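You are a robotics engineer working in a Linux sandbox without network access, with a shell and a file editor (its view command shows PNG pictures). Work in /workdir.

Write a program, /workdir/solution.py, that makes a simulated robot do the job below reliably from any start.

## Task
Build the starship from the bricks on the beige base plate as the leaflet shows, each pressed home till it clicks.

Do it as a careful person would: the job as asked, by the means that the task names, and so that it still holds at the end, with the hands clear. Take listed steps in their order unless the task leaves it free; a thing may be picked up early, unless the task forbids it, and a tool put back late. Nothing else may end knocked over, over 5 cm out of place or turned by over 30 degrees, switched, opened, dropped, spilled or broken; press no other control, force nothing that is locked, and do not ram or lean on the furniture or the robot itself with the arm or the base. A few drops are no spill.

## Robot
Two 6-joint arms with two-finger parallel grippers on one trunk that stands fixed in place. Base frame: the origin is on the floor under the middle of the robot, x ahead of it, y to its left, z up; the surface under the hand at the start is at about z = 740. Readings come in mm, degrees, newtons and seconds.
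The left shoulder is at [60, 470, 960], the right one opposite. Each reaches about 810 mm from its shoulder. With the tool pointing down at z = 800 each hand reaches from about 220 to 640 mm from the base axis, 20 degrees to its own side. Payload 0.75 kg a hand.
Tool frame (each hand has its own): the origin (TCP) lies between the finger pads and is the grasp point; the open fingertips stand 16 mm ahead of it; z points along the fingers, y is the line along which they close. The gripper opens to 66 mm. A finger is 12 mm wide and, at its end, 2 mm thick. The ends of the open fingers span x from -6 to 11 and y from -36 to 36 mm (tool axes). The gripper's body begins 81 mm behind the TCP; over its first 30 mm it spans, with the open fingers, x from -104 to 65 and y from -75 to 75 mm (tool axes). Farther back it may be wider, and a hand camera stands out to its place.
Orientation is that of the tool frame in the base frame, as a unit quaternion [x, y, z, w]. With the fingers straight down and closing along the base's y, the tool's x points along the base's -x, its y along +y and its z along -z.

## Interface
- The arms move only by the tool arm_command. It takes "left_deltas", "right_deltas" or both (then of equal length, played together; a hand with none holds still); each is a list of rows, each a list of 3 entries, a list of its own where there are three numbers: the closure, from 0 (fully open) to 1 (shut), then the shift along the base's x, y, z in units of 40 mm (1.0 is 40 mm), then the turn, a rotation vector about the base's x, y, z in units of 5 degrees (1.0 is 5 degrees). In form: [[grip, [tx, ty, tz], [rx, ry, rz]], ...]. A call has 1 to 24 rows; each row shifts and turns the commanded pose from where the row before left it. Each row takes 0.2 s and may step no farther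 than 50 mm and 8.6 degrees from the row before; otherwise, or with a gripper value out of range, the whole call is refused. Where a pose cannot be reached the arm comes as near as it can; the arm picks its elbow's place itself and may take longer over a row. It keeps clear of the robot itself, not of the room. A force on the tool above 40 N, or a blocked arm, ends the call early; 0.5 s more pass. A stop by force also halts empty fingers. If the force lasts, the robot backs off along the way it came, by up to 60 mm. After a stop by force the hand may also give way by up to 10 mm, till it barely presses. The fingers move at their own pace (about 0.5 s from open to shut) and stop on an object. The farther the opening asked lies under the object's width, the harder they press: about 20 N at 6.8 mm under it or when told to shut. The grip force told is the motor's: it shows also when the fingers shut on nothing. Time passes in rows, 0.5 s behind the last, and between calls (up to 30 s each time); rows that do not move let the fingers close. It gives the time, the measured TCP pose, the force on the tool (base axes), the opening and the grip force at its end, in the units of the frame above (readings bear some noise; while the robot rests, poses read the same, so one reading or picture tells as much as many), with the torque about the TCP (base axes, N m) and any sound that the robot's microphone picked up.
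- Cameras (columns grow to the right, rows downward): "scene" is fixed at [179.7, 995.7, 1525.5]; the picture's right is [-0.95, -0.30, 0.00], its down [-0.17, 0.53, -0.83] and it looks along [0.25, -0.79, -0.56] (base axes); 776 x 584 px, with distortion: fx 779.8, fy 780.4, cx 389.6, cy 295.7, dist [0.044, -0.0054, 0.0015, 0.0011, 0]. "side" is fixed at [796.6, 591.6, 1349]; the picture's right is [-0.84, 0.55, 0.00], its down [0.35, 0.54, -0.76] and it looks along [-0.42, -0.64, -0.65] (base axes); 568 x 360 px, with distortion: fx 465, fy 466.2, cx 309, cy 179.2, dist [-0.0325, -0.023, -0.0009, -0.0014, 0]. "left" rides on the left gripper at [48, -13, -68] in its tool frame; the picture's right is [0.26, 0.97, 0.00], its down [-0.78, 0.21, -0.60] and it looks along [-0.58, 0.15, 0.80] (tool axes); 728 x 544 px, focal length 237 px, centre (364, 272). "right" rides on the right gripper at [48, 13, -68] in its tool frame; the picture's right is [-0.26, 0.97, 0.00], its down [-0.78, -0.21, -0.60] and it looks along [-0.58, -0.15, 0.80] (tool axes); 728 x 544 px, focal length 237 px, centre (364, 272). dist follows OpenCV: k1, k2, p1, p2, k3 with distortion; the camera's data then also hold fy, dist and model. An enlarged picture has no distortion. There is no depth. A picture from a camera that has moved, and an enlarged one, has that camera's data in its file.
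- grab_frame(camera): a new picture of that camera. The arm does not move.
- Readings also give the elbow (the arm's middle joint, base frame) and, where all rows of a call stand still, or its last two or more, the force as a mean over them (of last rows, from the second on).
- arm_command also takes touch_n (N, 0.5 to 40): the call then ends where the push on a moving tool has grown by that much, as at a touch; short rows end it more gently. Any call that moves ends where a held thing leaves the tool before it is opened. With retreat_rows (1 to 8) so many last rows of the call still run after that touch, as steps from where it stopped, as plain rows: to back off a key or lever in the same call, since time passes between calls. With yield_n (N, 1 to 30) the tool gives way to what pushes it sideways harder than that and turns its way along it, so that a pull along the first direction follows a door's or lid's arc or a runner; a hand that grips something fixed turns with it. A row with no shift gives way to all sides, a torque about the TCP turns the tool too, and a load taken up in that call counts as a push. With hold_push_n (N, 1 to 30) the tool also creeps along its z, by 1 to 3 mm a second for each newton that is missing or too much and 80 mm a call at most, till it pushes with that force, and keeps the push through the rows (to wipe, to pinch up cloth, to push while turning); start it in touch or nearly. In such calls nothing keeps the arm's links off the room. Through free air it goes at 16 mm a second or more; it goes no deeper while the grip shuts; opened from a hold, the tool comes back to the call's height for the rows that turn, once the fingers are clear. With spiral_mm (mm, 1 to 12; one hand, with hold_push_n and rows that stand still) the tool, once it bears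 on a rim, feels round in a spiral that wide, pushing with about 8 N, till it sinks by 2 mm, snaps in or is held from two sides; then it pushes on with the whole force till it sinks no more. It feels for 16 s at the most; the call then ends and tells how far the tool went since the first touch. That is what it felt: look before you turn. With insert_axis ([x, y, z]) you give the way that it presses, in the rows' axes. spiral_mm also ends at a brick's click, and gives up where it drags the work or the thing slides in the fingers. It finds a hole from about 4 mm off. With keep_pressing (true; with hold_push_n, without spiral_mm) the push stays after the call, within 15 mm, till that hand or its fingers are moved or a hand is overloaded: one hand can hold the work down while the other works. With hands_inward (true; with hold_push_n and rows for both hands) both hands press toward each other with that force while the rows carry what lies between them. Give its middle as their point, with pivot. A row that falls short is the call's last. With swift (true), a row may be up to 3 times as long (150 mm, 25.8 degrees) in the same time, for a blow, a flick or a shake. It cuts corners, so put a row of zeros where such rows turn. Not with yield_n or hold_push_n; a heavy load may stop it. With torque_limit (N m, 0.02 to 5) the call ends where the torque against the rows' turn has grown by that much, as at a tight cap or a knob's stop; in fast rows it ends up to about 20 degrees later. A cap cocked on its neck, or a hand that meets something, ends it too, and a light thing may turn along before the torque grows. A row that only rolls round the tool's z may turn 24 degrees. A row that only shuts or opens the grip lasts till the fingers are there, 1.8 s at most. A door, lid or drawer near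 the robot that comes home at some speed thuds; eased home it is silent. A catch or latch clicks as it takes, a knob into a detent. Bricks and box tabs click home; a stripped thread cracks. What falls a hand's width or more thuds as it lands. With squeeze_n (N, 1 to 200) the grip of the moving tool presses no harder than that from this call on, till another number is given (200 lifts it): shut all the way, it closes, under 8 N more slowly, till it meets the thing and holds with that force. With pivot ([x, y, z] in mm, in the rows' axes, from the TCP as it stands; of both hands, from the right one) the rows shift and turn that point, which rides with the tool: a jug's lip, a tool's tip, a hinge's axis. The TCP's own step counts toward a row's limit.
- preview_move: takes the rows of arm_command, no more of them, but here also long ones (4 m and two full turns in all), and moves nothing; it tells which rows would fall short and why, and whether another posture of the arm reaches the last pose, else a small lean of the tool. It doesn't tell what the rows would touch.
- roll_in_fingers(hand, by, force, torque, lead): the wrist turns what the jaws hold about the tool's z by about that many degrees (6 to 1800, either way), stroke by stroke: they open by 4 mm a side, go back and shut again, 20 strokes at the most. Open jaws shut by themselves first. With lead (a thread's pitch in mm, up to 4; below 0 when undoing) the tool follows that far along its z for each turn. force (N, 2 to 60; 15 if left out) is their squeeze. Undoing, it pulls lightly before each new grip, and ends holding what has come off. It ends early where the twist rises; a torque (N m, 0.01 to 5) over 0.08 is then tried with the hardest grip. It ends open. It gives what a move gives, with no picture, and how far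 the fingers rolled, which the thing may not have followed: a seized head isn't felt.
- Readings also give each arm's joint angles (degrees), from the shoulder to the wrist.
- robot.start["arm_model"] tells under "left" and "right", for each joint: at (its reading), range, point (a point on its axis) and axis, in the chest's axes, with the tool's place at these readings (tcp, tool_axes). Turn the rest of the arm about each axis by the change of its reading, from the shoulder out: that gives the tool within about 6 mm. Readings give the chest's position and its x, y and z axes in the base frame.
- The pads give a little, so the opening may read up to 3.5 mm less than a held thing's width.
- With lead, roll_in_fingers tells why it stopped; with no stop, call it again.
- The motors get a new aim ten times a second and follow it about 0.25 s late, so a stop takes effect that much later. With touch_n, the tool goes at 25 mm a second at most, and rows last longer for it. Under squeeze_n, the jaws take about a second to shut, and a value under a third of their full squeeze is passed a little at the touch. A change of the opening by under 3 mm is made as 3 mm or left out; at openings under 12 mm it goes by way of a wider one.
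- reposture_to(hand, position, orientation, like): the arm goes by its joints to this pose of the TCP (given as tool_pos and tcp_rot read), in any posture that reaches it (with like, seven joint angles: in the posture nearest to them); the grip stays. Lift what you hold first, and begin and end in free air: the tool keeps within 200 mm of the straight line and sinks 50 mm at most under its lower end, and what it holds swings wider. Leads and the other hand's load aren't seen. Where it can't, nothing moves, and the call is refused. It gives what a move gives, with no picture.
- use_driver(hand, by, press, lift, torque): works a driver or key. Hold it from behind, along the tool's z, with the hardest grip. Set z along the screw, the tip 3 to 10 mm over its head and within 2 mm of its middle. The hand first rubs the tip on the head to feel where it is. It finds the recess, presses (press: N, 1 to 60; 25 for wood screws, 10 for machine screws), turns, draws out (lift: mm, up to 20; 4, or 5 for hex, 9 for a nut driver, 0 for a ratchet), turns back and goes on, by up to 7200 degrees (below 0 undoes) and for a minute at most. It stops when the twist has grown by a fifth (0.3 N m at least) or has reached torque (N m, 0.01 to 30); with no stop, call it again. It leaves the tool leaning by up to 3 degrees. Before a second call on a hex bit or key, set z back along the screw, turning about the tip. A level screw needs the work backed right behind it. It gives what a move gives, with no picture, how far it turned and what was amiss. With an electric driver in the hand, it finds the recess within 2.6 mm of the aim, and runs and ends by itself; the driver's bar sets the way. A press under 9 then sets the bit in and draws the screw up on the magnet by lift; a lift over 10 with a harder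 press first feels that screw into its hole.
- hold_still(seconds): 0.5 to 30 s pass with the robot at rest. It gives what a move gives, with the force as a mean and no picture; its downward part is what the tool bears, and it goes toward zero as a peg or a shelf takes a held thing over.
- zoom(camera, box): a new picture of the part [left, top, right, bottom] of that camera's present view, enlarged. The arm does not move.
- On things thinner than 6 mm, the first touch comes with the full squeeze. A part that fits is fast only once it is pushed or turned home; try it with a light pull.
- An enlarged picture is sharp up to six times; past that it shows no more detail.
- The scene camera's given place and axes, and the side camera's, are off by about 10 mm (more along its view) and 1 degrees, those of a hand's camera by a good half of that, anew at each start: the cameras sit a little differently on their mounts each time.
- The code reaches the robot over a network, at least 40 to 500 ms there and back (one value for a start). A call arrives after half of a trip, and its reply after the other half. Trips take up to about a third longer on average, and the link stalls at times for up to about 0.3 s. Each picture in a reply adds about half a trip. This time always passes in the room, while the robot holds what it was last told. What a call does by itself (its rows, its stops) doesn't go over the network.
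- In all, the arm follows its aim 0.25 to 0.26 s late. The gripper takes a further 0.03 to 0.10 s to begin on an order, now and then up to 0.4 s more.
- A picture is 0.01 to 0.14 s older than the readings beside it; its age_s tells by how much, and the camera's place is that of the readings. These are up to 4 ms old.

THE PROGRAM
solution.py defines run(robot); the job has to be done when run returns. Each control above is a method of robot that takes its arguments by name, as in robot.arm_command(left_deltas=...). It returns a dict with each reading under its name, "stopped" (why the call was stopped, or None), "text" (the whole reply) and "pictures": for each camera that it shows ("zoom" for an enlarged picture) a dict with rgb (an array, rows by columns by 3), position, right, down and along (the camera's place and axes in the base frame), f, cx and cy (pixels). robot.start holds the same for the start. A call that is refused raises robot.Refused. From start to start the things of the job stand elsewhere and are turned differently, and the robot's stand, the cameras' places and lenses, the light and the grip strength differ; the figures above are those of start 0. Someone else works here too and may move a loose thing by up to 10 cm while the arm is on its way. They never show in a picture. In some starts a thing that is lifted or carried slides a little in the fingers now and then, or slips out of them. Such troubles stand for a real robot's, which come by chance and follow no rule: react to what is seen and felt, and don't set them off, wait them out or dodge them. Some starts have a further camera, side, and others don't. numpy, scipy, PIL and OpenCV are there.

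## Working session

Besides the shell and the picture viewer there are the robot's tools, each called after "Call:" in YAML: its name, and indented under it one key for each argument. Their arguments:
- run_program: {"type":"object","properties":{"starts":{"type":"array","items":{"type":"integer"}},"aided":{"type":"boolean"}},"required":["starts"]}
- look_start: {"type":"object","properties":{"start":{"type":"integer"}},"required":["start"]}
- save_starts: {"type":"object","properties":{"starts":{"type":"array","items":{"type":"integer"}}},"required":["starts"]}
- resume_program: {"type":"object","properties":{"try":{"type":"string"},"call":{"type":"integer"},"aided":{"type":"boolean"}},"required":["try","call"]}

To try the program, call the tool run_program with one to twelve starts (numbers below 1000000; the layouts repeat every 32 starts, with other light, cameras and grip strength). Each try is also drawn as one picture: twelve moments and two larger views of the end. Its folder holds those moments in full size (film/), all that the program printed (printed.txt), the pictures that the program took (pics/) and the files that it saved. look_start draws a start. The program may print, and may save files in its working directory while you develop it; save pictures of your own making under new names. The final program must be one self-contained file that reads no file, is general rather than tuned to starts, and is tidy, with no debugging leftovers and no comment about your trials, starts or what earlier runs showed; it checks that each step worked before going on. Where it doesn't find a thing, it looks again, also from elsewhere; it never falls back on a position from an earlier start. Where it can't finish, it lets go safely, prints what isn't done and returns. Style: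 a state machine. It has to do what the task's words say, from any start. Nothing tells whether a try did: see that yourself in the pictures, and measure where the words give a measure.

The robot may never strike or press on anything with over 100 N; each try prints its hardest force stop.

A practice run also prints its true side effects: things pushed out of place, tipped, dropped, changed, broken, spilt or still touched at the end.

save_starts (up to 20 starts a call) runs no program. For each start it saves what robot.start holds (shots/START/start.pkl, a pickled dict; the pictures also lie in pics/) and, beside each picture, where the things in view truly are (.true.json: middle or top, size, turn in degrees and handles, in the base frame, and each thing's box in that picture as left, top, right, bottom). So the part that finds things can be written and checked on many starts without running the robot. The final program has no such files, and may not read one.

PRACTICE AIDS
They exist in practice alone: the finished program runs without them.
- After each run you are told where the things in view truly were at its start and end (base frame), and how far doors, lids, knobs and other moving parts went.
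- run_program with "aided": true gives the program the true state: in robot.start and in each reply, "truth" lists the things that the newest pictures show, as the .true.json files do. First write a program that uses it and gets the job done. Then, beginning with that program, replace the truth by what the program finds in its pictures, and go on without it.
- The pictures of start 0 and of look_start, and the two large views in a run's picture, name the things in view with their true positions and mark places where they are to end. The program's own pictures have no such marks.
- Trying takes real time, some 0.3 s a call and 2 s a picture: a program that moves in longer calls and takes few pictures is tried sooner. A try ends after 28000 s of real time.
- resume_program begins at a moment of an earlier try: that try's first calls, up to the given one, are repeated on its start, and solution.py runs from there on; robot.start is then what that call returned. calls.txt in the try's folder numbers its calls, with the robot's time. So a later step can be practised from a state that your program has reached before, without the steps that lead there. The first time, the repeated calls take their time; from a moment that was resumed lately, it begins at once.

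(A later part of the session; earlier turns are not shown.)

```bash
cd /workdir; cat src/e_finding.py; cat dev/trace.py
```

```text
# ---------------------------------------------------------------------------
# Finding the plate and the bricks
# ---------------------------------------------------------------------------

TABLE_Z, BOARD_Z = 740.0, 749.0
PLATE_Z = BOARD_Z + PLATE_THICKNESS
PLATE_CORNERS = box_corners((-62, -62, 0), (62, 62, 10))


def levelled(plate):
    return pose(turn(Z * heading_of(plate[:3, 0])), (*plate[:2, 3], PLATE_Z))


def from_above(picture, low, high, height, scale):
    """A map of the part of a level plane between two corners; columns run along x and rows along y."""
    size = tuple(int(n) for n in np.subtract(high, low) * scale)
    eye = np.r_[low, height - 1000.0]
    flat = Picture(np.zeros((size[1], size[0], 3), np.float32), 1000.0 * scale, (0, 0), pose(None, eye))
    grid = flat.on_level(np.dstack(np.meshgrid(np.arange(size[0]), np.arange(size[1]))), height)
    pixels = np.float32(picture.project(grid))
    flat.rgb = cv2.remap(np.float32(picture.rgb), pixels, None, cv2.INTER_LINEAR, borderMode=cv2.BORDER_REPLICATE)
    flat.free = cv2.remap(picture.free, pixels, None, cv2.INTER_NEAREST)
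    return flat


def disc(diameter):
    return cv2.getStructuringElement(cv2.MORPH_ELLIPSE, (int(diameter) | 1,) * 2)


def is_green(rgb):
    return (rgb[..., 1] > 1.12 * rgb[..., 0] + 3) & (rgb[..., 1] > rgb[..., 2])


def spot_plate(picture):
    """The plate's rough pose, as the large bright patch on the green board; None if there is none."""
    flat = from_above(picture, (200, -500), (800, 500), PLATE_Z, 1.0)
    smooth = cv2.GaussianBlur(flat.rgb, (0, 0), 1.5)
    red, green, blue = cv2.split(smooth)
    board = cv2.morphologyEx(flat.free & is_green(smooth), cv2.MORPH_OPEN, disc(9))
    if not board.any():
        return None
    within = cv2.fillConvexPoly(np.zeros_like(board), cv2.convexHull(cv2.findNonZero(board)), 1)
    patch = within & flat.free & np.uint8((red > 0.9 * green) & (red > 1.1 * blue) & (red > 90))
    patch = cv2.morphologyEx(cv2.morphologyEx(patch, cv2.MORPH_CLOSE, disc(5)), cv2.MORPH_OPEN, disc(35))
    outlines = cv2.findContours(patch, cv2.RETR_EXTERNAL, cv2.CHAIN_APPROX_NONE)[0]
    for outline in sorted(outlines, key=lambda o: abs(cv2.contourArea(o) - 4 * PLATE_HALF ** 2))[:1]:
        middle, sides, angle = cv2.minAreaRect(outline)
        if 80 < min(sides) and max(sides) < 150:
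            return pose(turn(Z * angle), flat.on_level(middle, PLATE_Z))
    return None


def swung(view, where, shift):
    """The pose swung about the eye, so that it moves by so many pixels in the view."""
    rotation = turn_onto(view.ray(view.centre), view.ray(view.centre + shift))
    return pose(rotation, view.eye - rotation @ view.eye) @ where


def track_plate(picture, parts, guess, swing=7.5):
    """Finds the plate by the grid of its studs, after it has slid by less than half a stud."""
    scale = 2.5
    view = picture.overhead(guess, 68, scale)
    maps = EdgeMaps(view, 1, int(PITCH / 2 * scale) + 1, toll=0.15)
    points, tangents, weights, detail, owner = visible_edges(view.unmasked(), parts, guess)
    points, tangents, weights = (column[detail & (owner == 0)] for column in (points, tangents, weights))
    grids = []
    for yaw in np.arange(-swing, swing + 0.1, 1.5):
        turned = guess @ pose(turn(Z * yaw))
        score, shift = maps.best_shift(apply(turned, points), tangents @ turned[:3, :3].T, weights)
        grids.append((score, guess @ pose(turn(Z * yaw), (shift[0] / scale, -shift[1] / scale, 0))))
    grids.sort(key=lambda grid: -grid[0])
    best = Fit(guess)
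    for _, where in grids[:3]:
        fit = fit_pose(picture, parts, where, [2] * 3 + [1.5] * 3, [1.0, 0.8, 0.8, 0.6, 0.4])
        best = max(best, fit, key=lambda fit: fit.share)
        if best.share > 0.75:
            break
    return best


def count_studs(picture, parts, fit, guess, doubt=0.03):
    """Moves a fit by whole studs to where the plate's edges, and the guess, agree best with it."""
    fits = {(0, 0): fit}

    def worth(move):
        if move not in fits:
            fits[move] = rate_pose(picture, parts, fit.pose @ pose(None, (PITCH * move[0], PITCH * move[1], 0)))
        return fits[move].score - doubt * np.square(difference(fits[move].pose, guess)[:2]).sum()

    move = (0, 0)
    for _ in range(5):
        move = max([(move[0] + a, move[1] + b) for a, b in ((0, 0), (1, 0), (-1, 0), (0, 1), (0, -1))], key=worth)
    return fit_pose(picture, parts, fits[move].pose, [2] * 3 + [1.5] * 3, [0.6, 0.4])


def search_plate(picture, parts, guess, reach):
    """Finds the plate by its outline, within so many mm and about a third as many degrees of a guess."""
    scale = min(1.6, 70 / reach)
    view = picture.aimed(guess[:3, 3], 85 + reach, scale)
    maps, found = EdgeMaps(view, 3, int(reach * scale)), []
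    for yaw, lift in itertools.product(np.arange(-int(reach / 8), int(reach / 8) + 1) * 2.5, (-0.3, 0, 0.3)):
        where = nudged(guess, np.r_[lift * reach * unit(view.eye - guess[:3, 3]), 0, 0, yaw])
        points, tangents, weights, _, _ = visible_edges(view.unmasked(), parts, where, details=False)
        score, shift = maps.best_shift(apply(where, points), tangents @ where[:3, :3].T, weights)
        found.append((score, swung(view, where, shift)))
    best, loose = Fit(guess), [20] * 3 + [4] * 3
    for _, where in sorted(found, key=lambda entry: -entry[0])[:3]:
        where = fit_pose(picture, parts, where, loose, [4, 2.5, 1.5], details=False).pose
        fit = fit_pose(picture, parts, where, loose, [2.5, 1.5, 1.0, 0.6, 0.4])
        if fit.share < 0.7:
            fit = max(fit, track_plate(picture, parts, where, 3.0), key=lambda f: f.score)
        best = max(best, count_studs(picture, parts, fit, where), key=lambda f: f.score)
        if best.share > 0.6 and best.outline > 0.7:
            break
    return best


def resting_downs(shape):
    """The directions, in a brick's frame, that point down when it rests on a level surface; upright first."""
    if shape.form == "slope":
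        return [-Z, Y, -Y, -X, unit((HEIGHT - LIP + STUD_HEIGHT, 0, (shape.length - 1) * PITCH + 1.5))]
    return [-Z, Z, Y] + [X] * (shape.length > 2)


def near_downs(shape, down):
    """The way of resting that is nearest to a direction in the brick's frame, and the next one if it is near too."""
    downs = {"slope": resting_downs(shape), "round": [Z, -Z, unit(down * (1, 1, 0))], "box": [X, Y, Z, -X, -Y, -Z]}
    first, second = sorted(downs[shape.form], key=lambda d: -d @ down)[:2]
    return [first, second] if second @ down > 0.5 else [first]


def roll_out(shape, downs):
    """What points down, in its own frame, once a brick that is let go with these pointing down has come to rest."""
    spokes = shape.extremes - shape.mass_centre
    for _ in range(45):
        lowest = spokes[(downs @ spokes.T).argmax(-1)]
        downs = unit(downs - 0.05 * unit(lowest - downs * dot(lowest, downs)[..., None]))
    return downs


def rotations_of(shape, downs, leans=(np.eye(3),), step=10):
    for down, lean in itertools.product(downs, leans):
        full = 360 // shape.symmetry if abs(down[2]) > 0.999 else 360
        for yaw in range(0, full, step):
            yield lean @ turn(Z * yaw) @ turn_onto(down, -Z)


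class Matcher:
    """Tries shapes in many attitudes on the part of a picture around a spot."""
    LEANS = [turn(turn(Z * direction) @ X * angle) for angle, step in ((17, 45), (33, 30)) for direction in range(0, 360, step)]

    def __init__(self, picture, spot, reach, others):
        """others: the bricks, as (shape, pose), that are known already."""
        scale = min(2.2, picture.scale_at(spot), 36 / reach)
        self.others = [(s, where, 0.0) for s, where in others if np.linalg.norm(where[:3, 3] - spot) < 50 + reach]
        beside = [apply(where, s.corners) for s, where, _ in self.others
                  if np.linalg.norm(where[:2, 3] - spot[:2]) > s.high[0] + 2]
        self.spot, self.view = spot, picture.aimed(spot, 30 + reach, scale).without(beside, 0.0)
        self.maps = EdgeMaps(self.view, 2, int(reach * scale))
        self.fine = picture.aimed(spot, 32 + reach, min(7.0, picture.scale_at(spot)))
        self.waiting, self.fits = {}, {}

    def offer(self, shape, rotations):
        for rotation in rotations:
            where = pose(rotation, self.spot)
            points, tangents, weights, _ = shape.edges(apply(inverse(where), self.view.eye))
            score, shift = self.maps.best_shift(apply(where, points), tangents @ rotation.T, weights)
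            self.waiting.setdefault(shape, []).append((score, swung(self.view, where, shift)))

    def refine(self, shape, where, reaches=(1.8, 1.2, 0.8, 0.5, 0.4)):
        fit = fit_pose(self.fine, [(shape, np.eye(4))], where, [6] * 3 + [8] * 3, reaches, self.others)
        if any(other.contains(apply(inverse(at), fit.pose[:3, 3]), 1.0) or shape.contains(apply(inverse(fit.pose), at[:3, 3]), 1.0)
               for other, at, _ in self.others):
            fit = Fit(where)
        self.fits[shape] = max(self.fits.get(shape, fit), fit, key=lambda f: f.score)
        return fit

    def take_offers(self, shape, count):
        offers = sorted(self.waiting[shape], key=lambda offer: -offer[0])
        self.waiting[shape] = offers[count:]
        for _, where in offers[:count]:
            self.refine(shape, where)

    def leader(self):
        return max(self.fits, key=lambda shape: self.fits[shape].score)

    def extend(self, short):
        """A fit may cover only a part of a longer brick, so the longer ones are tried from its ends."""
        where = self.fits[short].pose
        for shape, yaw in itertools.product(SHAPES.values(), range(0, 360, 90 if short.length == 2 else 180)):
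            if shape.length > short.length:
                self.refine(shape, where @ pose(turn(Z * yaw)) @ pose(None, X * (shape.length - short.length) * PITCH / 2))

    def search(self, leaning):
        """Tries all bricks lying flat; if need be then the given ones leaning, first upright and then any way up."""
        for shapes, downs, leans, keep in ((SHAPES.values(), slice(None), [np.eye(3)], 4),
                                           (leaning, slice(1), self.LEANS, 8), (leaning, slice(1, None), self.LEANS, 12)):
            for shape in shapes:
                self.offer(shape, rotations_of(shape, resting_downs(shape)[downs], leans, 10 if keep < 12 else 15))
                self.take_offers(shape, keep)
            shape = self.leader()
            self.take_offers(shape, 4 if self.fits[shape].sure else 16)
            self.refine(shape, self.fits[shape].pose, (1.2, 0.8, 0.8, 0.5, 0.4))
            if self.fits[shape].share > 0.5:
                self.extend(shape)
            shape = self.leader()
            fit = self.fits[shape]
            if fit.sure or fit.share < 0.3 or not leaning:
                break
        return shape, fit


def calibrate_joints(arms, views, plate):
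    """Sets the arms' joint offsets so that all views (arm, joints, plate as seen) agree on one level plate.

    Returns the plate's pose and each view's misfit in mm.
    """
    def plate_of(values):
        return pose(turn(Z * values[-1]), (*values[-3:-1], PLATE_Z))

    def misfits(values):
        rows = []
        for arm, joints, seen in views:
            offsets = values[6 * arms.index(arm):][:6]
            rows.append(difference(arm.chain.tool(joints + offsets) @ arm.mount @ seen, plate_of(values)))
        return np.array(rows) * [1, 1, 1, 3, 3, 3]

    start = np.r_[np.ravel([arm.offsets for arm in arms]), plate[:2, 3], heading_of(plate[:3, 0])]
    values = least_squares(lambda v: np.r_[misfits(v).ravel(), v[:-3] / 2.5], start, loss="soft_l1", f_scale=2.0).x
    for k, arm in enumerate(arms):
        arm.offsets = values[6 * k:6 * k + 6]
    return plate_of(values), np.linalg.norm(misfits(values), axis=1)


# ---- development only: logging ----
import pickle, time, traceback
np.set_printoptions(precision=1, suppress=True, linewidth=220)
LOG = open('log.txt', 'w'); PICS = []; T0 = time.time(); CALLS = [0]; TAG = ['']; B = [None]; STATS = Counter()
STOP_AFTER = 99; SNAPS = {}; RESUME = None
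def log(*a):
    print('[%d]' % CALLS[0], *a, file=LOG); LOG.flush()
def wrap_(cls, name):
    def deco(f):
        inner = getattr(cls, name)
        def g(self, *a, **k): return f(inner, self, *a, **k)
        g.__name__ = name; setattr(cls, name, g)
    return deco
def bname(b): return '%s %s' % (b.colour, b.shape.name)
def tilt_of(T): return np.degrees(np.arctan2(-T[2, 0], -T[2, 2]))
def scene_state():
    b = B[0]; s = b.scene
    return dict(plate=s.plate, built=[LEAFLET.index(p) for p in s.built], bricks=[(k.colour, k.shape.name, k.pose) for k in s.bricks], held=b.held, cell=b.cell, loaded=b.arm.loaded,
                brick=b.plan and (b.plan.brick.colour, b.plan.brick.shape.name, b.plan.brick.pose))
@wrap_(Arm, 'zoom')
def _(inner, self, box):
    p = inner(self, box)
    PICS.append(dict(n=CALLS[0], side=self.side, focal=p.focal, centre=p.centre, camera=p.camera, tool=self.tool, opening=self.opening,
                     joints=self.joints.copy(), offsets=self.offsets.copy(), mount=self.mount.copy(), tag=TAG[0], before=scene_state()))
    return p
@wrap_(Arm, 'note')
def _(inner, self, reply):
    if reply is not self.robot.start: CALLS[0] += 1
    inner(self, reply)
    if reply.get('heard'): log('     HEARD', reply['heard'])
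    if reply.get('stopped'): log('     STOPPED', reply['stopped'][:110]); STATS['stop'] += 1
    extra = {k: v for k, v in reply.items() if not k.startswith(('left', 'right', 'chest', 'text', 'time', 'truth', 'pictures', 'arm_model', 'heard', 'stop')) and v}
    if extra: log('     reply', str(extra)[:300])
    for line in reply.get('text', '').split('\n'):
        key = ''.join(c for c in line[:40] if c.isalpha())
        if key not in SEEN or 'short' in line or 'reach' in line: SEEN.add(key); log('     text', line[:200])
SEEN = set()
@wrap_(Arm, 'travel')
def _(inner, self, target, *a):
    r = inner(self, target, *a); m = self.miss(target, TIPS)
    if np.linalg.norm(m[:3]) > 6 or np.linalg.norm(m[3:]) > 3: log('     travel miss', m, 'joints', self.joints.round())
    return r
@wrap_(Arm, 'settle')
def _(inner, self, target, point, *a, **k):
    n = CALLS[0]; r = inner(self, target, point, *a, **k); log('   settle', r, CALLS[0] - n, self.miss(target, point)); return r
@wrap_(Arm, 'push')
def _(inner, self, force, *a, **k):
    r = inner(self, force, *a, **k); log('   push', force, 'F', self.reading('force')); return r
@wrap_(Arm, 'slide')
def _(inner, self, point, shift):
    j, P = self.joints, apply(self.tool, point); r = inner(self, point, shift); b = B[0]; C = (b.scene.plate @ b.cell)[:3, :3] * np.r_[b.corner, 1]
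    log('      slide meant', (shift @ C)[:2], 'got', (apply(self.tool, point) - P) @ C, 'joints', np.int32(100 * (self.joints - j))); return r
MOVES = []
@wrap_(Arm, 'follow')
def _(inner, self, path, **kw):
    start, st = self.joints.copy(), self.slack.state.copy(); r = inner(self, path, **kw)
    MOVES.append(dict(n=CALLS[0], side=self.side, start=start, path=np.array(path), aim=self.aim.copy(), end=self.joints.copy(), kw=kw, ok=r, slack=st, tag=TAG[0], F=self.reading('force'), loaded=self.loaded)); return r
@wrap_(Planner, 'low_corners')
def _(inner, self, arm, held, part, cell):
    r = inner(self, arm, held, part, cell); T = self.scene.plate @ cell @ inverse(held)
    log('   corners', [tuple(map(int, c)) for c in r], 'tilt %d heading %d bearing %d' % (tilt_of(T), heading_of(-T[:3, 0]), arm.chain.bearing(T[:3, 3])), 'J', arm.joints_for(T).round(), 'away', (self.scene.away_from_neighbour(part) @ cell[:3, :2]).round()); return r
@wrap_(Arm, 'calibrate_camera')
def _(inner, self):
    r = inner(self); log('   camera', r, difference(self.mount, self.told_mount)); return r
@wrap_(Scene, 'identify')
def _(inner, self, picture, spot, reach, known=None, leaning=()):
    t = time.process_time(); r = inner(self, picture, spot, reach, known, leaning); m = next(m for m in PICS[::-1] if m['camera'] is picture.camera and m['centre'][0] == picture.centre[0] and m['focal'] == picture.focal)
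    m.update(spot=spot, reach=reach, found=r and (r.colour, r.shape.name, r.pose))
    log('   id', m['n'], spot.round(), 'none' if r is None else '%s %.2f %s down %s' % (bname(r), r.share, r.pose[:3, 3] - spot, -r.pose[2, :3]), '%.1fs' % (time.process_time() - t))
    return r
@wrap_(Builder, 'track')
def _(inner, self, picture, guess):
    old = self.scene.plate; r = inner(self, picture, guess); f = rate_pose(picture, self.scene.parts(), self.scene.plate)
    C, K = (np.eye(4), (1, 1)) if self.corner is None else (self.cell, self.corner)
    d = difference(self.scene.plate @ C, old @ C); d[:3] = d[:3] @ ((old @ C)[:3, :3] * np.r_[K, 1])
    PICS[-1].update(plate=self.scene.plate); TRACK[0] = 'pl %.2f %.2f %s' % (f.share, f.outline, d[[0, 1, 2, 5]]) + (' LOST' * (not r))
    return r
TRACK = ['']
@wrap_(Builder, 'measure_hold')
def _(inner, self, guesses=(), blockers=()):
    old = self.held; r = inner(self, guesses, blockers); PICS[-1].update(fit=self.arm.tool @ self.held); d = difference(self.held, old)
    if guesses or not r or np.abs(d).max() > 0: log('   hold', r, '%.2f' % self.plan.brick.share, d, 'y %.2f' % self.held[1, 3], 'w', self.arm.opening, self.arm.reading('grip_force'))
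    return r
@wrap_(Seat, '__init__')
def _(inner, s, place, where, eye):
    inner(s, place, where, eye); b = B[0]; PICS[-1].update(fit=where); o = s.offset(pivot_of(b.plan.brick.shape, b.corner)) * np.r_[b.corner, 1]
    log('   %-8s out [%.2f %.2f] h %.2f' % (TAG[0], *o), 'rot', turn_of(s.pose[:3, :3]), 'mid h %.2f mis %.2f' % (s.height, s.misfit(1.0)) if s.tilt < 6 else '', 'b %.2f' % b.plan.brick.share, TRACK[0], 'Fz', b.arm.reading('force')[2])
@wrap_(Builder, 'pry')
def _(inner, self):
    log('   PRY'); inner(self); log('   pried F', self.arm.reading('force'), 'w', self.arm.opening)
@wrap_(Builder, 'lifts_plate')
def _(inner, self):
    z = self.arm.tool[2, 3]; r = inner(self); log('   TUG', r, TRACK[0], 'z %.1f' % (self.arm.tool[2, 3] - z)); STATS['tug'] += r; return r
@wrap_(Arm, 'swing')
def _(inner, self, target):
    if self.aim_guessed: log('     resync')
    return inner(self, target)
@wrap_(Arm, 'wiggle')
def _(inner, self, *a):
    r = inner(self, *a); log('   wiggle F', self.reading('force')); return r
@wrap_(Arm, 'move_fingers')
def _(inner, self, opening, **k):
    r = inner(self, opening, **k)
    if TAG[0] == 'grasp' and 'squeeze_n' in k: log('   close', k['squeeze_n'], self.opening, self.reading('grip_force'), 't=%.1f' % self.reply['time'], 'width %.1f' % np.ptp(B[0].plan.brick.shape.extremes @ B[0].plan.held[:3, 1]), 'axis', B[0].plan.held[:3, 1])
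    elif k.get('squeeze_n', 200) < 200: log('   DRAG', self.opening, self.reading('grip_force'), difference(B[0].home, B[0].scene.plate))
    return r
@wrap_(Planner, 'tampings')
def _(inner, self, arm, part, cell, others):
    r = inner(self, arm, part, cell, others); k = B[0].tries['tamp']
    if k < len(r): log('   tamping %d/%d' % (k + 1, len(r)), 'at', apply(inverse(cell) @ r[k][0], r[k][1]), 'tilt %d' % tilt_of(r[k][0]), 'turn', arm.miss(self.scene.plate @ r[k][0], r[k][1])[3:])
    return r
@wrap_(Builder, 'find_plate')
def _(inner, self):
    old = self.scene.plate; r = inner(self); log('   find_plate', r is not None, difference(self.scene.plate, old)); return r
@wrap_(Planner, 'setting_down')
def _(inner, self, arm, *a):
    r = inner(self, arm, *a); log('   setting_down %.1f' % r[0], r[1][:3, 3].round(), 'tilt %d heading %d' % (tilt_of(r[1]), heading_of(-r[1][:3, 0]))); return r
def traced(name):
    @wrap_(Builder, name)
    def _(inner, self):
        B[0] = self; TAG[0] = name; STATS[name] += 1; p = self.plan; info = ''; SNAPS.setdefault(CALLS[0], (name, freeze(self)))
        if name in ('inspect', 'grasp'):
            T = p.brick.pose @ p.askew
            info = '%s for %s at %s: %s cost %.1f%s tilt %d heading %d twist %d opening %d' % (bname(p.brick), p.part and p.part.step, p.brick.pose[:3, 3].round(), p.arm.side, p.cost, '!' * int(p.cramped), tilt_of(T), heading_of(-T[:3, 0]), np.linalg.norm(difference(p.held, p.askew)[3:]), p.opening)
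            if name == 'grasp': info += ' corr %s' % self.correction
        if name == 'approach': info = 'cost %.1f' % self.planner.placing(self.arm, inverse(self.held)[None], p.part)[0][0]
        if name == 'choose':
            info = 'built %d, loose %d' % (len(self.scene.built), len(self.scene.bricks))
            if self.home is not None: info += ' drift %s' % difference(self.scene.plate, self.home)[[0, 1, 5]]
            if len(self.scene.built) >= STOP_AFTER: return self.finish
        if name == 'survey': info = '%s %s' % (self.arms[0].offsets, self.arms[1].offsets)
        if name == 'accept': info = str(dict(self.sounds))
        if name not in ('hook', 'level', 'press', 'verify', 'weigh', 'decide'): log(name.upper(), 't=%d' % self.arm.reply['time'], info)
        try: r = inner(self)
        except Dropped: raise
        except Exception: log(traceback.format_exc()); print('EXC', name, traceback.format_exc()[-200:]); raise
        if name == 'lay_out':
            log('   home', difference(self.home, self.scene.plate), 'cost %.1f' % self.planner.plate_cost(self.home), 'missing', [bname(p) for p in LEAFLET if sum(same_kind(p, b) for b in self.scene.bricks) < sum(same_kind(p, q) for q in LEAFLET)])
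            s = self.scene; pickle.dump((s.board, s.rim, s.clutter, s.ground, s.board_corners), open('scene.pkl', 'wb'))
        return r
for name_ in 'calibrate_cameras calibrate_arms survey identify lay_out lost search choose inspect grasp missed weigh decide set_down dropped approach regrip land hook level press lift_off release verify tamp accept recover finish'.split(): traced(name_)
import builtins
def print(*a, **k):
    if str(a[0]).startswith('Not done'): STATS['not done'] += 1
    else: builtins.print(*a, **k)
def run(robot):
    if RESUME:
        name, data, big = pickle.loads(zlib.decompress(base64.b64decode(RESUME))); b = thaw(data, big, robot); CALLS[0] = RESUME_CALL
        first = getattr(b, FIRST or name); log('resumed; joints off by', np.array(b.arm.reading('joint angles'))[Chain.MOVING] - b.arm.joints, list(robot.start))
        def once(): del b.calibrate_cameras; return first()
        b.calibrate_cameras = once
    else: b = Builder(robot)
    B[0] = b
    try: b.run()
    except Exception: log(traceback.format_exc()); print('CRASH', traceback.format_exc()[-300:])
    finally:
        pickle.dump((SNAPS, zlib.compress(pickle.dumps({n: getattr(b.scene, n) for n in BIG}))), open('snaps.pkl', 'wb')); pickle.dump(PICS, open('pics.pkl', 'wb')); pickle.dump(MOVES, open('moves.pkl', 'wb'))
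        line = 'built %d t=%d real=%d ' % (len(b.scene.built), b.arm.reply['time'], time.time() - T0) + ' '.join('%s=%d' % (k, STATS[k]) for k in 'grasp missed set_down dropped lost search regrip land hook level press lift_off tug tamp stop'.split())
        log(line); print(line)
```

```bash
cd /workdir; cat src/c_picture.py; cat dev/see.py | head -30
```

```text
# ---------------------------------------------------------------------------
# Pictures, and fitting shapes to their edges
# ---------------------------------------------------------------------------


def sample(image, spots):
    """Values of the image at an array (..., 2) of pixel places; zero outside."""
    flat = np.float32(spots).reshape(-1, 2)
    rows = np.pad(flat, ((0, -len(flat) % 512 + 512), (0, 0))).reshape(-1, 512, 2)
    values = cv2.remap(image, rows, None, cv2.INTER_LINEAR, borderMode=cv2.BORDER_CONSTANT)
    return values.reshape(-1, *image.shape[2:])[:len(flat)].reshape(*spots.shape[:-1], *image.shape[2:])


def brightened(rgb):
    """The image with its dark tones spread out."""
    return np.float32(255 * (np.arange(256) / 255) ** 0.7)[rgb]


class Picture:
    """An image with its pinhole camera; 'free' marks the pixels that show the scene."""

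    def __init__(self, rgb, focal, centre, camera, free=None):
        self.rgb, self.focal, self.centre, self.camera = rgb, focal, np.array(centre, float), camera
        self.size = np.array(rgb.shape[1::-1])
        self.free = np.ones(rgb.shape[:2], np.uint8) if free is None else free
        self.gradients = []

    @property
    def eye(self):
        return self.camera[:3, 3]

    def unmasked(self):
        return self.masked(None)

    def masked(self, free):
        other = Picture(self.rgb, self.focal, self.centre, self.camera, free)
        other.gradients = self.gradients
        return other

    def without(self, bodies, margin):
        """The picture with convex bodies (their corners) masked out, and so many degrees around them."""
        return self.masked(self.free & ~self.covered(bodies, self.focal * np.radians(margin)))

    def covered(self, bodies, margin=0):
        """The pixels that convex bodies (their corners) cover, with a margin in pixels that may be negative."""
        mask = np.zeros_like(self.free)
        for corners in bodies:
            outline = cv2.convexHull(np.int32(self.project(corners).clip(-9999, 9999)))
            cv2.fillConvexPoly(mask, outline, 1)
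            cv2.polylines(mask, [outline], True, int(margin >= 0), int(2 * abs(margin)) + 1)
        return mask > 0

    def matrix(self):
        return np.array([[self.focal, 0, self.centre[0]], [0, self.focal, self.centre[1]], [0, 0, 1]])

    def project(self, points):
        local = apply(inverse(self.camera), points)
        return local[..., :2] / np.maximum(local[..., 2:], 1e-3) * self.focal + self.centre

    def ray(self, pixel):
        flat = (np.asarray(pixel, float) - self.centre) / self.focal
        return np.concatenate([flat, np.ones_like(flat[..., :1])], -1) @ self.camera[:3, :3].T

    def on_level(self, pixel, height):
        ray = self.ray(pixel)
        return self.eye + ray * (height - self.eye[2]) / ray[..., 2:]

    def shows(self, points):
        return sample(self.free, self.project(points)) > 0

    def scale_at(self, point):
        """Pixels per mm at a point."""
        return self.focal / max(apply(inverse(self.camera), point)[2], 1.0)

    def redrawn(self, camera, focal, centre, size, scale):
        """The view from the same eye with other axes and another lens; scale is new pixels per old pixel."""
        new = Picture(np.zeros((size[1], size[0], 3), np.float32), focal, centre, camera)
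        warp = new.matrix() @ camera[:3, :3].T @ self.camera[:3, :3] @ np.linalg.inv(self.matrix())
        source = np.float32(self.rgb)
        if scale < 0.9:
            source = cv2.GaussianBlur(source, (0, 0), 0.45 / scale)
        new.rgb = cv2.warpPerspective(source, warp, size, flags=cv2.INTER_CUBIC, borderMode=cv2.BORDER_REPLICATE)
        new.free = cv2.warpPerspective(self.free, warp, size, flags=cv2.INTER_NEAREST)
        return new

    def aimed(self, point, radius, scale):
        """A cut-out that looks straight at a point, so many mm around it, at so many pixels per mm."""
        rotation = turn_onto(self.camera[:3, 2], unit(point - self.eye)) @ self.camera[:3, :3]
        half = int(radius * scale)
        return self.redrawn(pose(rotation, self.eye), scale * np.linalg.norm(point - self.eye), (half, half),
                            (2 * half + 1, 2 * half + 1), scale / self.scale_at(point))

    def overhead(self, where, radius, scale):
        """A cut-out that looks straight down on the x-y plane of a pose, with y running up."""
        eye, half = apply(inverse(where), self.eye), int(radius * scale)
        return self.redrawn(where @ pose(np.diag([1.0, -1, -1]), eye), scale * eye[2], half + scale * eye[:2] * (1, -1),
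                            (2 * half + 1, 2 * half + 1), scale / self.scale_at(where[:3, 3]))

    def slopes(self):
        """The colour gradients along columns and rows, in units of the picture's grain."""
        if not self.gradients:
            smooth = cv2.GaussianBlur(np.float32(self.rgb), (0, 0), 1.0)
            slopes = [cv2.Sobel(smooth, cv2.CV_32F, *order, scale=1 / 8) for order in ((1, 0), (0, 1))]
            slopes = [g - cv2.GaussianBlur(np.clip(g, -1.5, 1.5), (0, 0), 4) for g in slopes]
            size = np.sqrt((slopes[0] ** 2 + slopes[1] ** 2).sum(2))[self.free > 0]
            grain = max(np.percentile(size, 35), 0.25) if size.size else 1.0
            self.gradients += [g / grain for g in slopes]
        return self.gradients

    def edge_strength(self, spots, normals):
        """How sharply the colour changes along the normals, and not across them. spots: (n, steps, 3, 2)."""
        gx, gy = (sample(g, spots).mean(2) for g in self.slopes())
        nx, ny = normals[:, 0, None, None], normals[:, 1, None, None]
        along, across = ((gx * nx + gy * ny) ** 2).sum(2), ((gy * nx - gx * ny) ** 2).sum(2)
        return np.sqrt(np.maximum(along - 2 * across, 0))


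def belief(strength):
    """From 0 (grain) to 1 (surely an edge)."""
    return strength ** 2 / (strength ** 2 + 9)


def visible_edges(picture, parts, where, blockers=(), details=True):
    """Edge points of a group of (solid, pose in the group) that the picture shows, in the group's frame."""
    eye = apply(inverse(where), picture.eye)
    others = [(s, inverse(p), 0.0) for s, p in parts] + [(s, inverse(p) @ where, m) for s, p, m in blockers]
    found = []
    for index, (solid, local) in enumerate(parts):
        points, tangents, weights, detail = solid.edges(apply(inverse(local), eye))
        points, tangents = apply(local, points), tangents @ local[:3, :3].T
        keep = picture.shows(apply(where, points)) & (details | ~detail)
        for k, (other, into, margin) in enumerate(others):
            if k != index and keep.any():
                keep[keep] = ~other.hides(apply(into, eye), apply(into, points[keep]), margin)
        found.append((points[keep], tangents[keep], weights[keep], detail[keep], np.full(keep.sum(), index)))
    return [np.concatenate(column) for column in zip(*found)]


def part_in_view(picture, shape, where, blockers):
    """How much of the edges that face the camera is neither hidden nor outside the picture."""
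    facing = shape.edges(apply(inverse(where), picture.eye))[2]
    return visible_edges(picture, [(shape, np.eye(4))], where, blockers)[2].sum() / facing.sum()


def search_edges(picture, points, tangents, reach):
    """For each point: its pixel, the edge's normal, and the offset and belief of the best edge within reach."""
    pixels = picture.project(points)
    along = unit(picture.project(points + 0.1 * tangents) - pixels)
    normals = np.c_[-along[:, 1], along[:, 0]]
    steps = np.arange(-np.ceil(reach) - 1, np.ceil(reach) + 2)
    spots = (pixels[:, None, None] + steps[None, :, None, None] * normals[:, None, None]
             + np.array([-1.5, 0, 1.5])[None, None, :, None] * along[:, None, None])
    strength = picture.edge_strength(spots, normals)
    before, here, after = strength[:, :-2], strength[:, 1:-1], strength[:, 2:]
    offsets = steps[1:-1] + (0.5 * (after - before) / np.maximum(2 * here - before - after, 1e-6)).clip(-0.5, 0.5)
    beliefs = belief(here) * (here >= before) * (here >= after)
    best = (beliefs * here ** 0.15 * np.exp(-(offsets / reach) ** 2)).argmax(1)
    rows = np.arange(len(points))
    return pixels, normals, offsets[rows, best], beliefs[rows, best]


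def pixel_rates(picture, points, normals):
    """How far each point moves along its normal in the picture per mm of shift along the outer axes."""
    local = apply(inverse(picture.camera), points)
    rates = np.c_[normals, -(normals * local[:, :2]).sum(1) / local[:, 2]] * picture.focal / local[:, 2:]
    return rates @ picture.camera[:3, :3].T


@dataclass
class Fit:
    pose: np.ndarray
    score: float = -1e9     # mm of edge found, less a toll for what is missing
    share: float = 0.0      # part of all edges that is found
    outline: float = 0.0    # the same for the bodies' own edges, without studs
    weakest: float = 0.0    # the same for those of the outline's edges that run in the worst direction

    @property
    def sure(self):
        return self.share > 0.7 and self.weakest > 0.56


def rate_pose(picture, parts, where, blockers=(), slack=0.25):
    """How well the edges of the parts, at this pose, lie on edges in the picture."""
    points, tangents, weights, detail, _ = visible_edges(picture, parts, where, blockers)
    if len(points) < 8:
        return Fit(where)
    reach = max(1.2, slack * picture.scale_at(where[:3, 3]))
    _, normals, offsets, beliefs = search_edges(picture, apply(where, points), tangents @ where[:3, :3].T, 1.5 * reach)
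    found = beliefs * np.exp(-0.5 * (offsets / reach) ** 2)

    def share(counted):
        return (weights * counted) @ found / max(weights @ counted, 1e-6)

    weakest = min(share(~detail * (normals @ (np.cos(a), np.sin(a))) ** 6) for a in np.arange(8) * np.pi / 8)
    return Fit(where, weights @ (found - 0.5), share(np.ones(len(found))), share(~detail), weakest)


def fit_pose(picture, parts, where, spread, reaches, blockers=(), prior=None, details=True):
    """Moves a group of solids till its edges lie on the picture's.

    spread: how far (mm, degrees; six numbers or a stiffness matrix) the pose may be from the prior.
    reaches: how far, in mm, edges are looked for in each round.
    """
    prior = where if prior is None else prior
    stiffness = np.diag(1 / np.square(spread)) if np.ndim(spread) == 1 else spread
    scale = picture.scale_at(where[:3, 3])
    for index, reach in enumerate(reaches):
        if index == 0 or len(parts) == 1:
            local, tangents, weights, _, _ = visible_edges(picture, parts, where, blockers, details)
        if len(local) < 8:
            return Fit(where)
        reach, points = max(1.5, reach * scale), apply(where, local)
        _, normals, offsets, beliefs = search_edges(picture, points, tangents @ where[:3, :3].T, reach)
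        rates = pixel_rates(picture, points, normals)
        jacobian = np.c_[rates, np.radians(np.cross(points - where[:3, 3], rates))]
        step, drift = np.zeros(6), difference(where, prior)
        for tolerance in reach * np.array([0.7, 0.4, 0.25, 0.2]):
            misfit = (offsets - jacobian @ step) / max(tolerance, 0.5)
            trust = weights * beliefs ** 2 / (1 + misfit ** 2) ** 2 / max(1.0, 0.4 * reach) ** 2
            step = np.linalg.solve(jacobian.T * trust @ jacobian + stiffness,
                                   jacobian.T @ (trust * offsets) - stiffness @ drift)
        where = nudged(where, step)
    return rate_pose(picture, parts, where, blockers)


class EdgeMaps:
    """A picture's edges, sorted by direction and widened, for trying many poses at once."""
    DIRECTIONS = 12

    def __init__(self, picture, widen, reach, toll=0.4):
        self.picture, self.reach = picture, reach
        gx, gy = picture.slopes()
        xx, xy, yy = (gx * gx).sum(2), (gx * gy).sum(2), (gy * gy).sum(2)
        maps = []
        for a in np.arange(self.DIRECTIONS) * np.pi / self.DIRECTIONS:
            along = xx * np.cos(a) ** 2 + 2 * xy * np.cos(a) * np.sin(a) + yy * np.sin(a) ** 2
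            found = belief(np.sqrt(np.maximum(along - 5 * (xx + yy - along), 0))).astype(np.float32)
            if widen > 1:
                found = cv2.dilate(found, np.ones((widen, widen), np.uint8))
            found = (cv2.GaussianBlur(found, (0, 0), 0.7) - toll) * picture.free
            maps.append(np.pad(found, reach))
        self.windows = np.lib.stride_tricks.sliding_window_view(np.array(maps), (2 * reach + 1,) * 2, axis=(1, 2))

    def scores(self, points, tangents, weights):
        """The score of these edge points for each shift of up to 'reach' pixels."""
        pixels = self.picture.project(points)
        along = self.picture.project(points + 0.1 * tangents) - pixels
        direction = np.round(np.arctan2(along[:, 0], -along[:, 1]) / np.pi * self.DIRECTIONS).astype(int)
        pixels = np.round(pixels).astype(int)
        inside = ((pixels >= 0) & (pixels < self.picture.size)).all(1)
        windows = self.windows[direction[inside] % self.DIRECTIONS, pixels[inside, 1], pixels[inside, 0]]
        return np.tensordot(np.float32(weights[inside]), windows, 1)

    def best_shift(self, points, tangents, weights):
        scores = self.scores(points, tangents, weights)
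        row, column = np.unravel_index(scores.argmax(), scores.shape)
        return scores[row, column], np.array([column, row]) - self.reach

"""see.py RUN_START n1 n2 ... : pictures of a run with the fits drawn in"""
from env import *
def parts_of(m): return [(PLATE,np.eye(4))]+[(LEAFLET[k].shape,LEAFLET[k].cell) for k in m['before']['built']]
def overlay(m,plain=False):
    p=picture_of(m); im=np.clip(p.rgb[...,::-1],0,255).astype(np.uint8).copy()
    if plain: return im
    if 'plate' in m: draw(p,parts_of(m),m['plate'],im,(255,255,0))
    if 'fit' in m: draw(p.unmasked(),[(SHAPES[m['before']['brick'][1]],np.eye(4))],m['fit'],im)
    if m.get('found'): draw(p,[(SHAPES[m['found'][1]],np.eye(4))],m['found'][2],im)
    if 'spot' in m: cv2.circle(im,tuple(np.int32(p.project(m['spot']))),4,(0,255,255),1)
    return im
def metas(name): return {m['n']:m for m in run_pics('/workdir/runs/'+name)}
if __name__=='__main__':
    ims=[];L=[]; plain='-p' in sys.argv; cols=3; scale=0.66
    for a in sys.argv[1:]:
        if a.startswith('-c'): cols=int(a[2:]); scale=min(1,2/cols)
        elif a=='-p': pass
        elif '_' in a: M=metas(a); run=a
        else: m=M[int(a)]; ims.append(overlay(m,plain)); L.append('%s %s %s'%(run.split('start')[1],a,m['tag']))
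    mont(ims,'/tmp/v.png',cols,scale,L)
```

```bash
cd /workdir/dev; python3 see.py -c3 035_start77 1417 1565 1573
```

```text
(no output)
```

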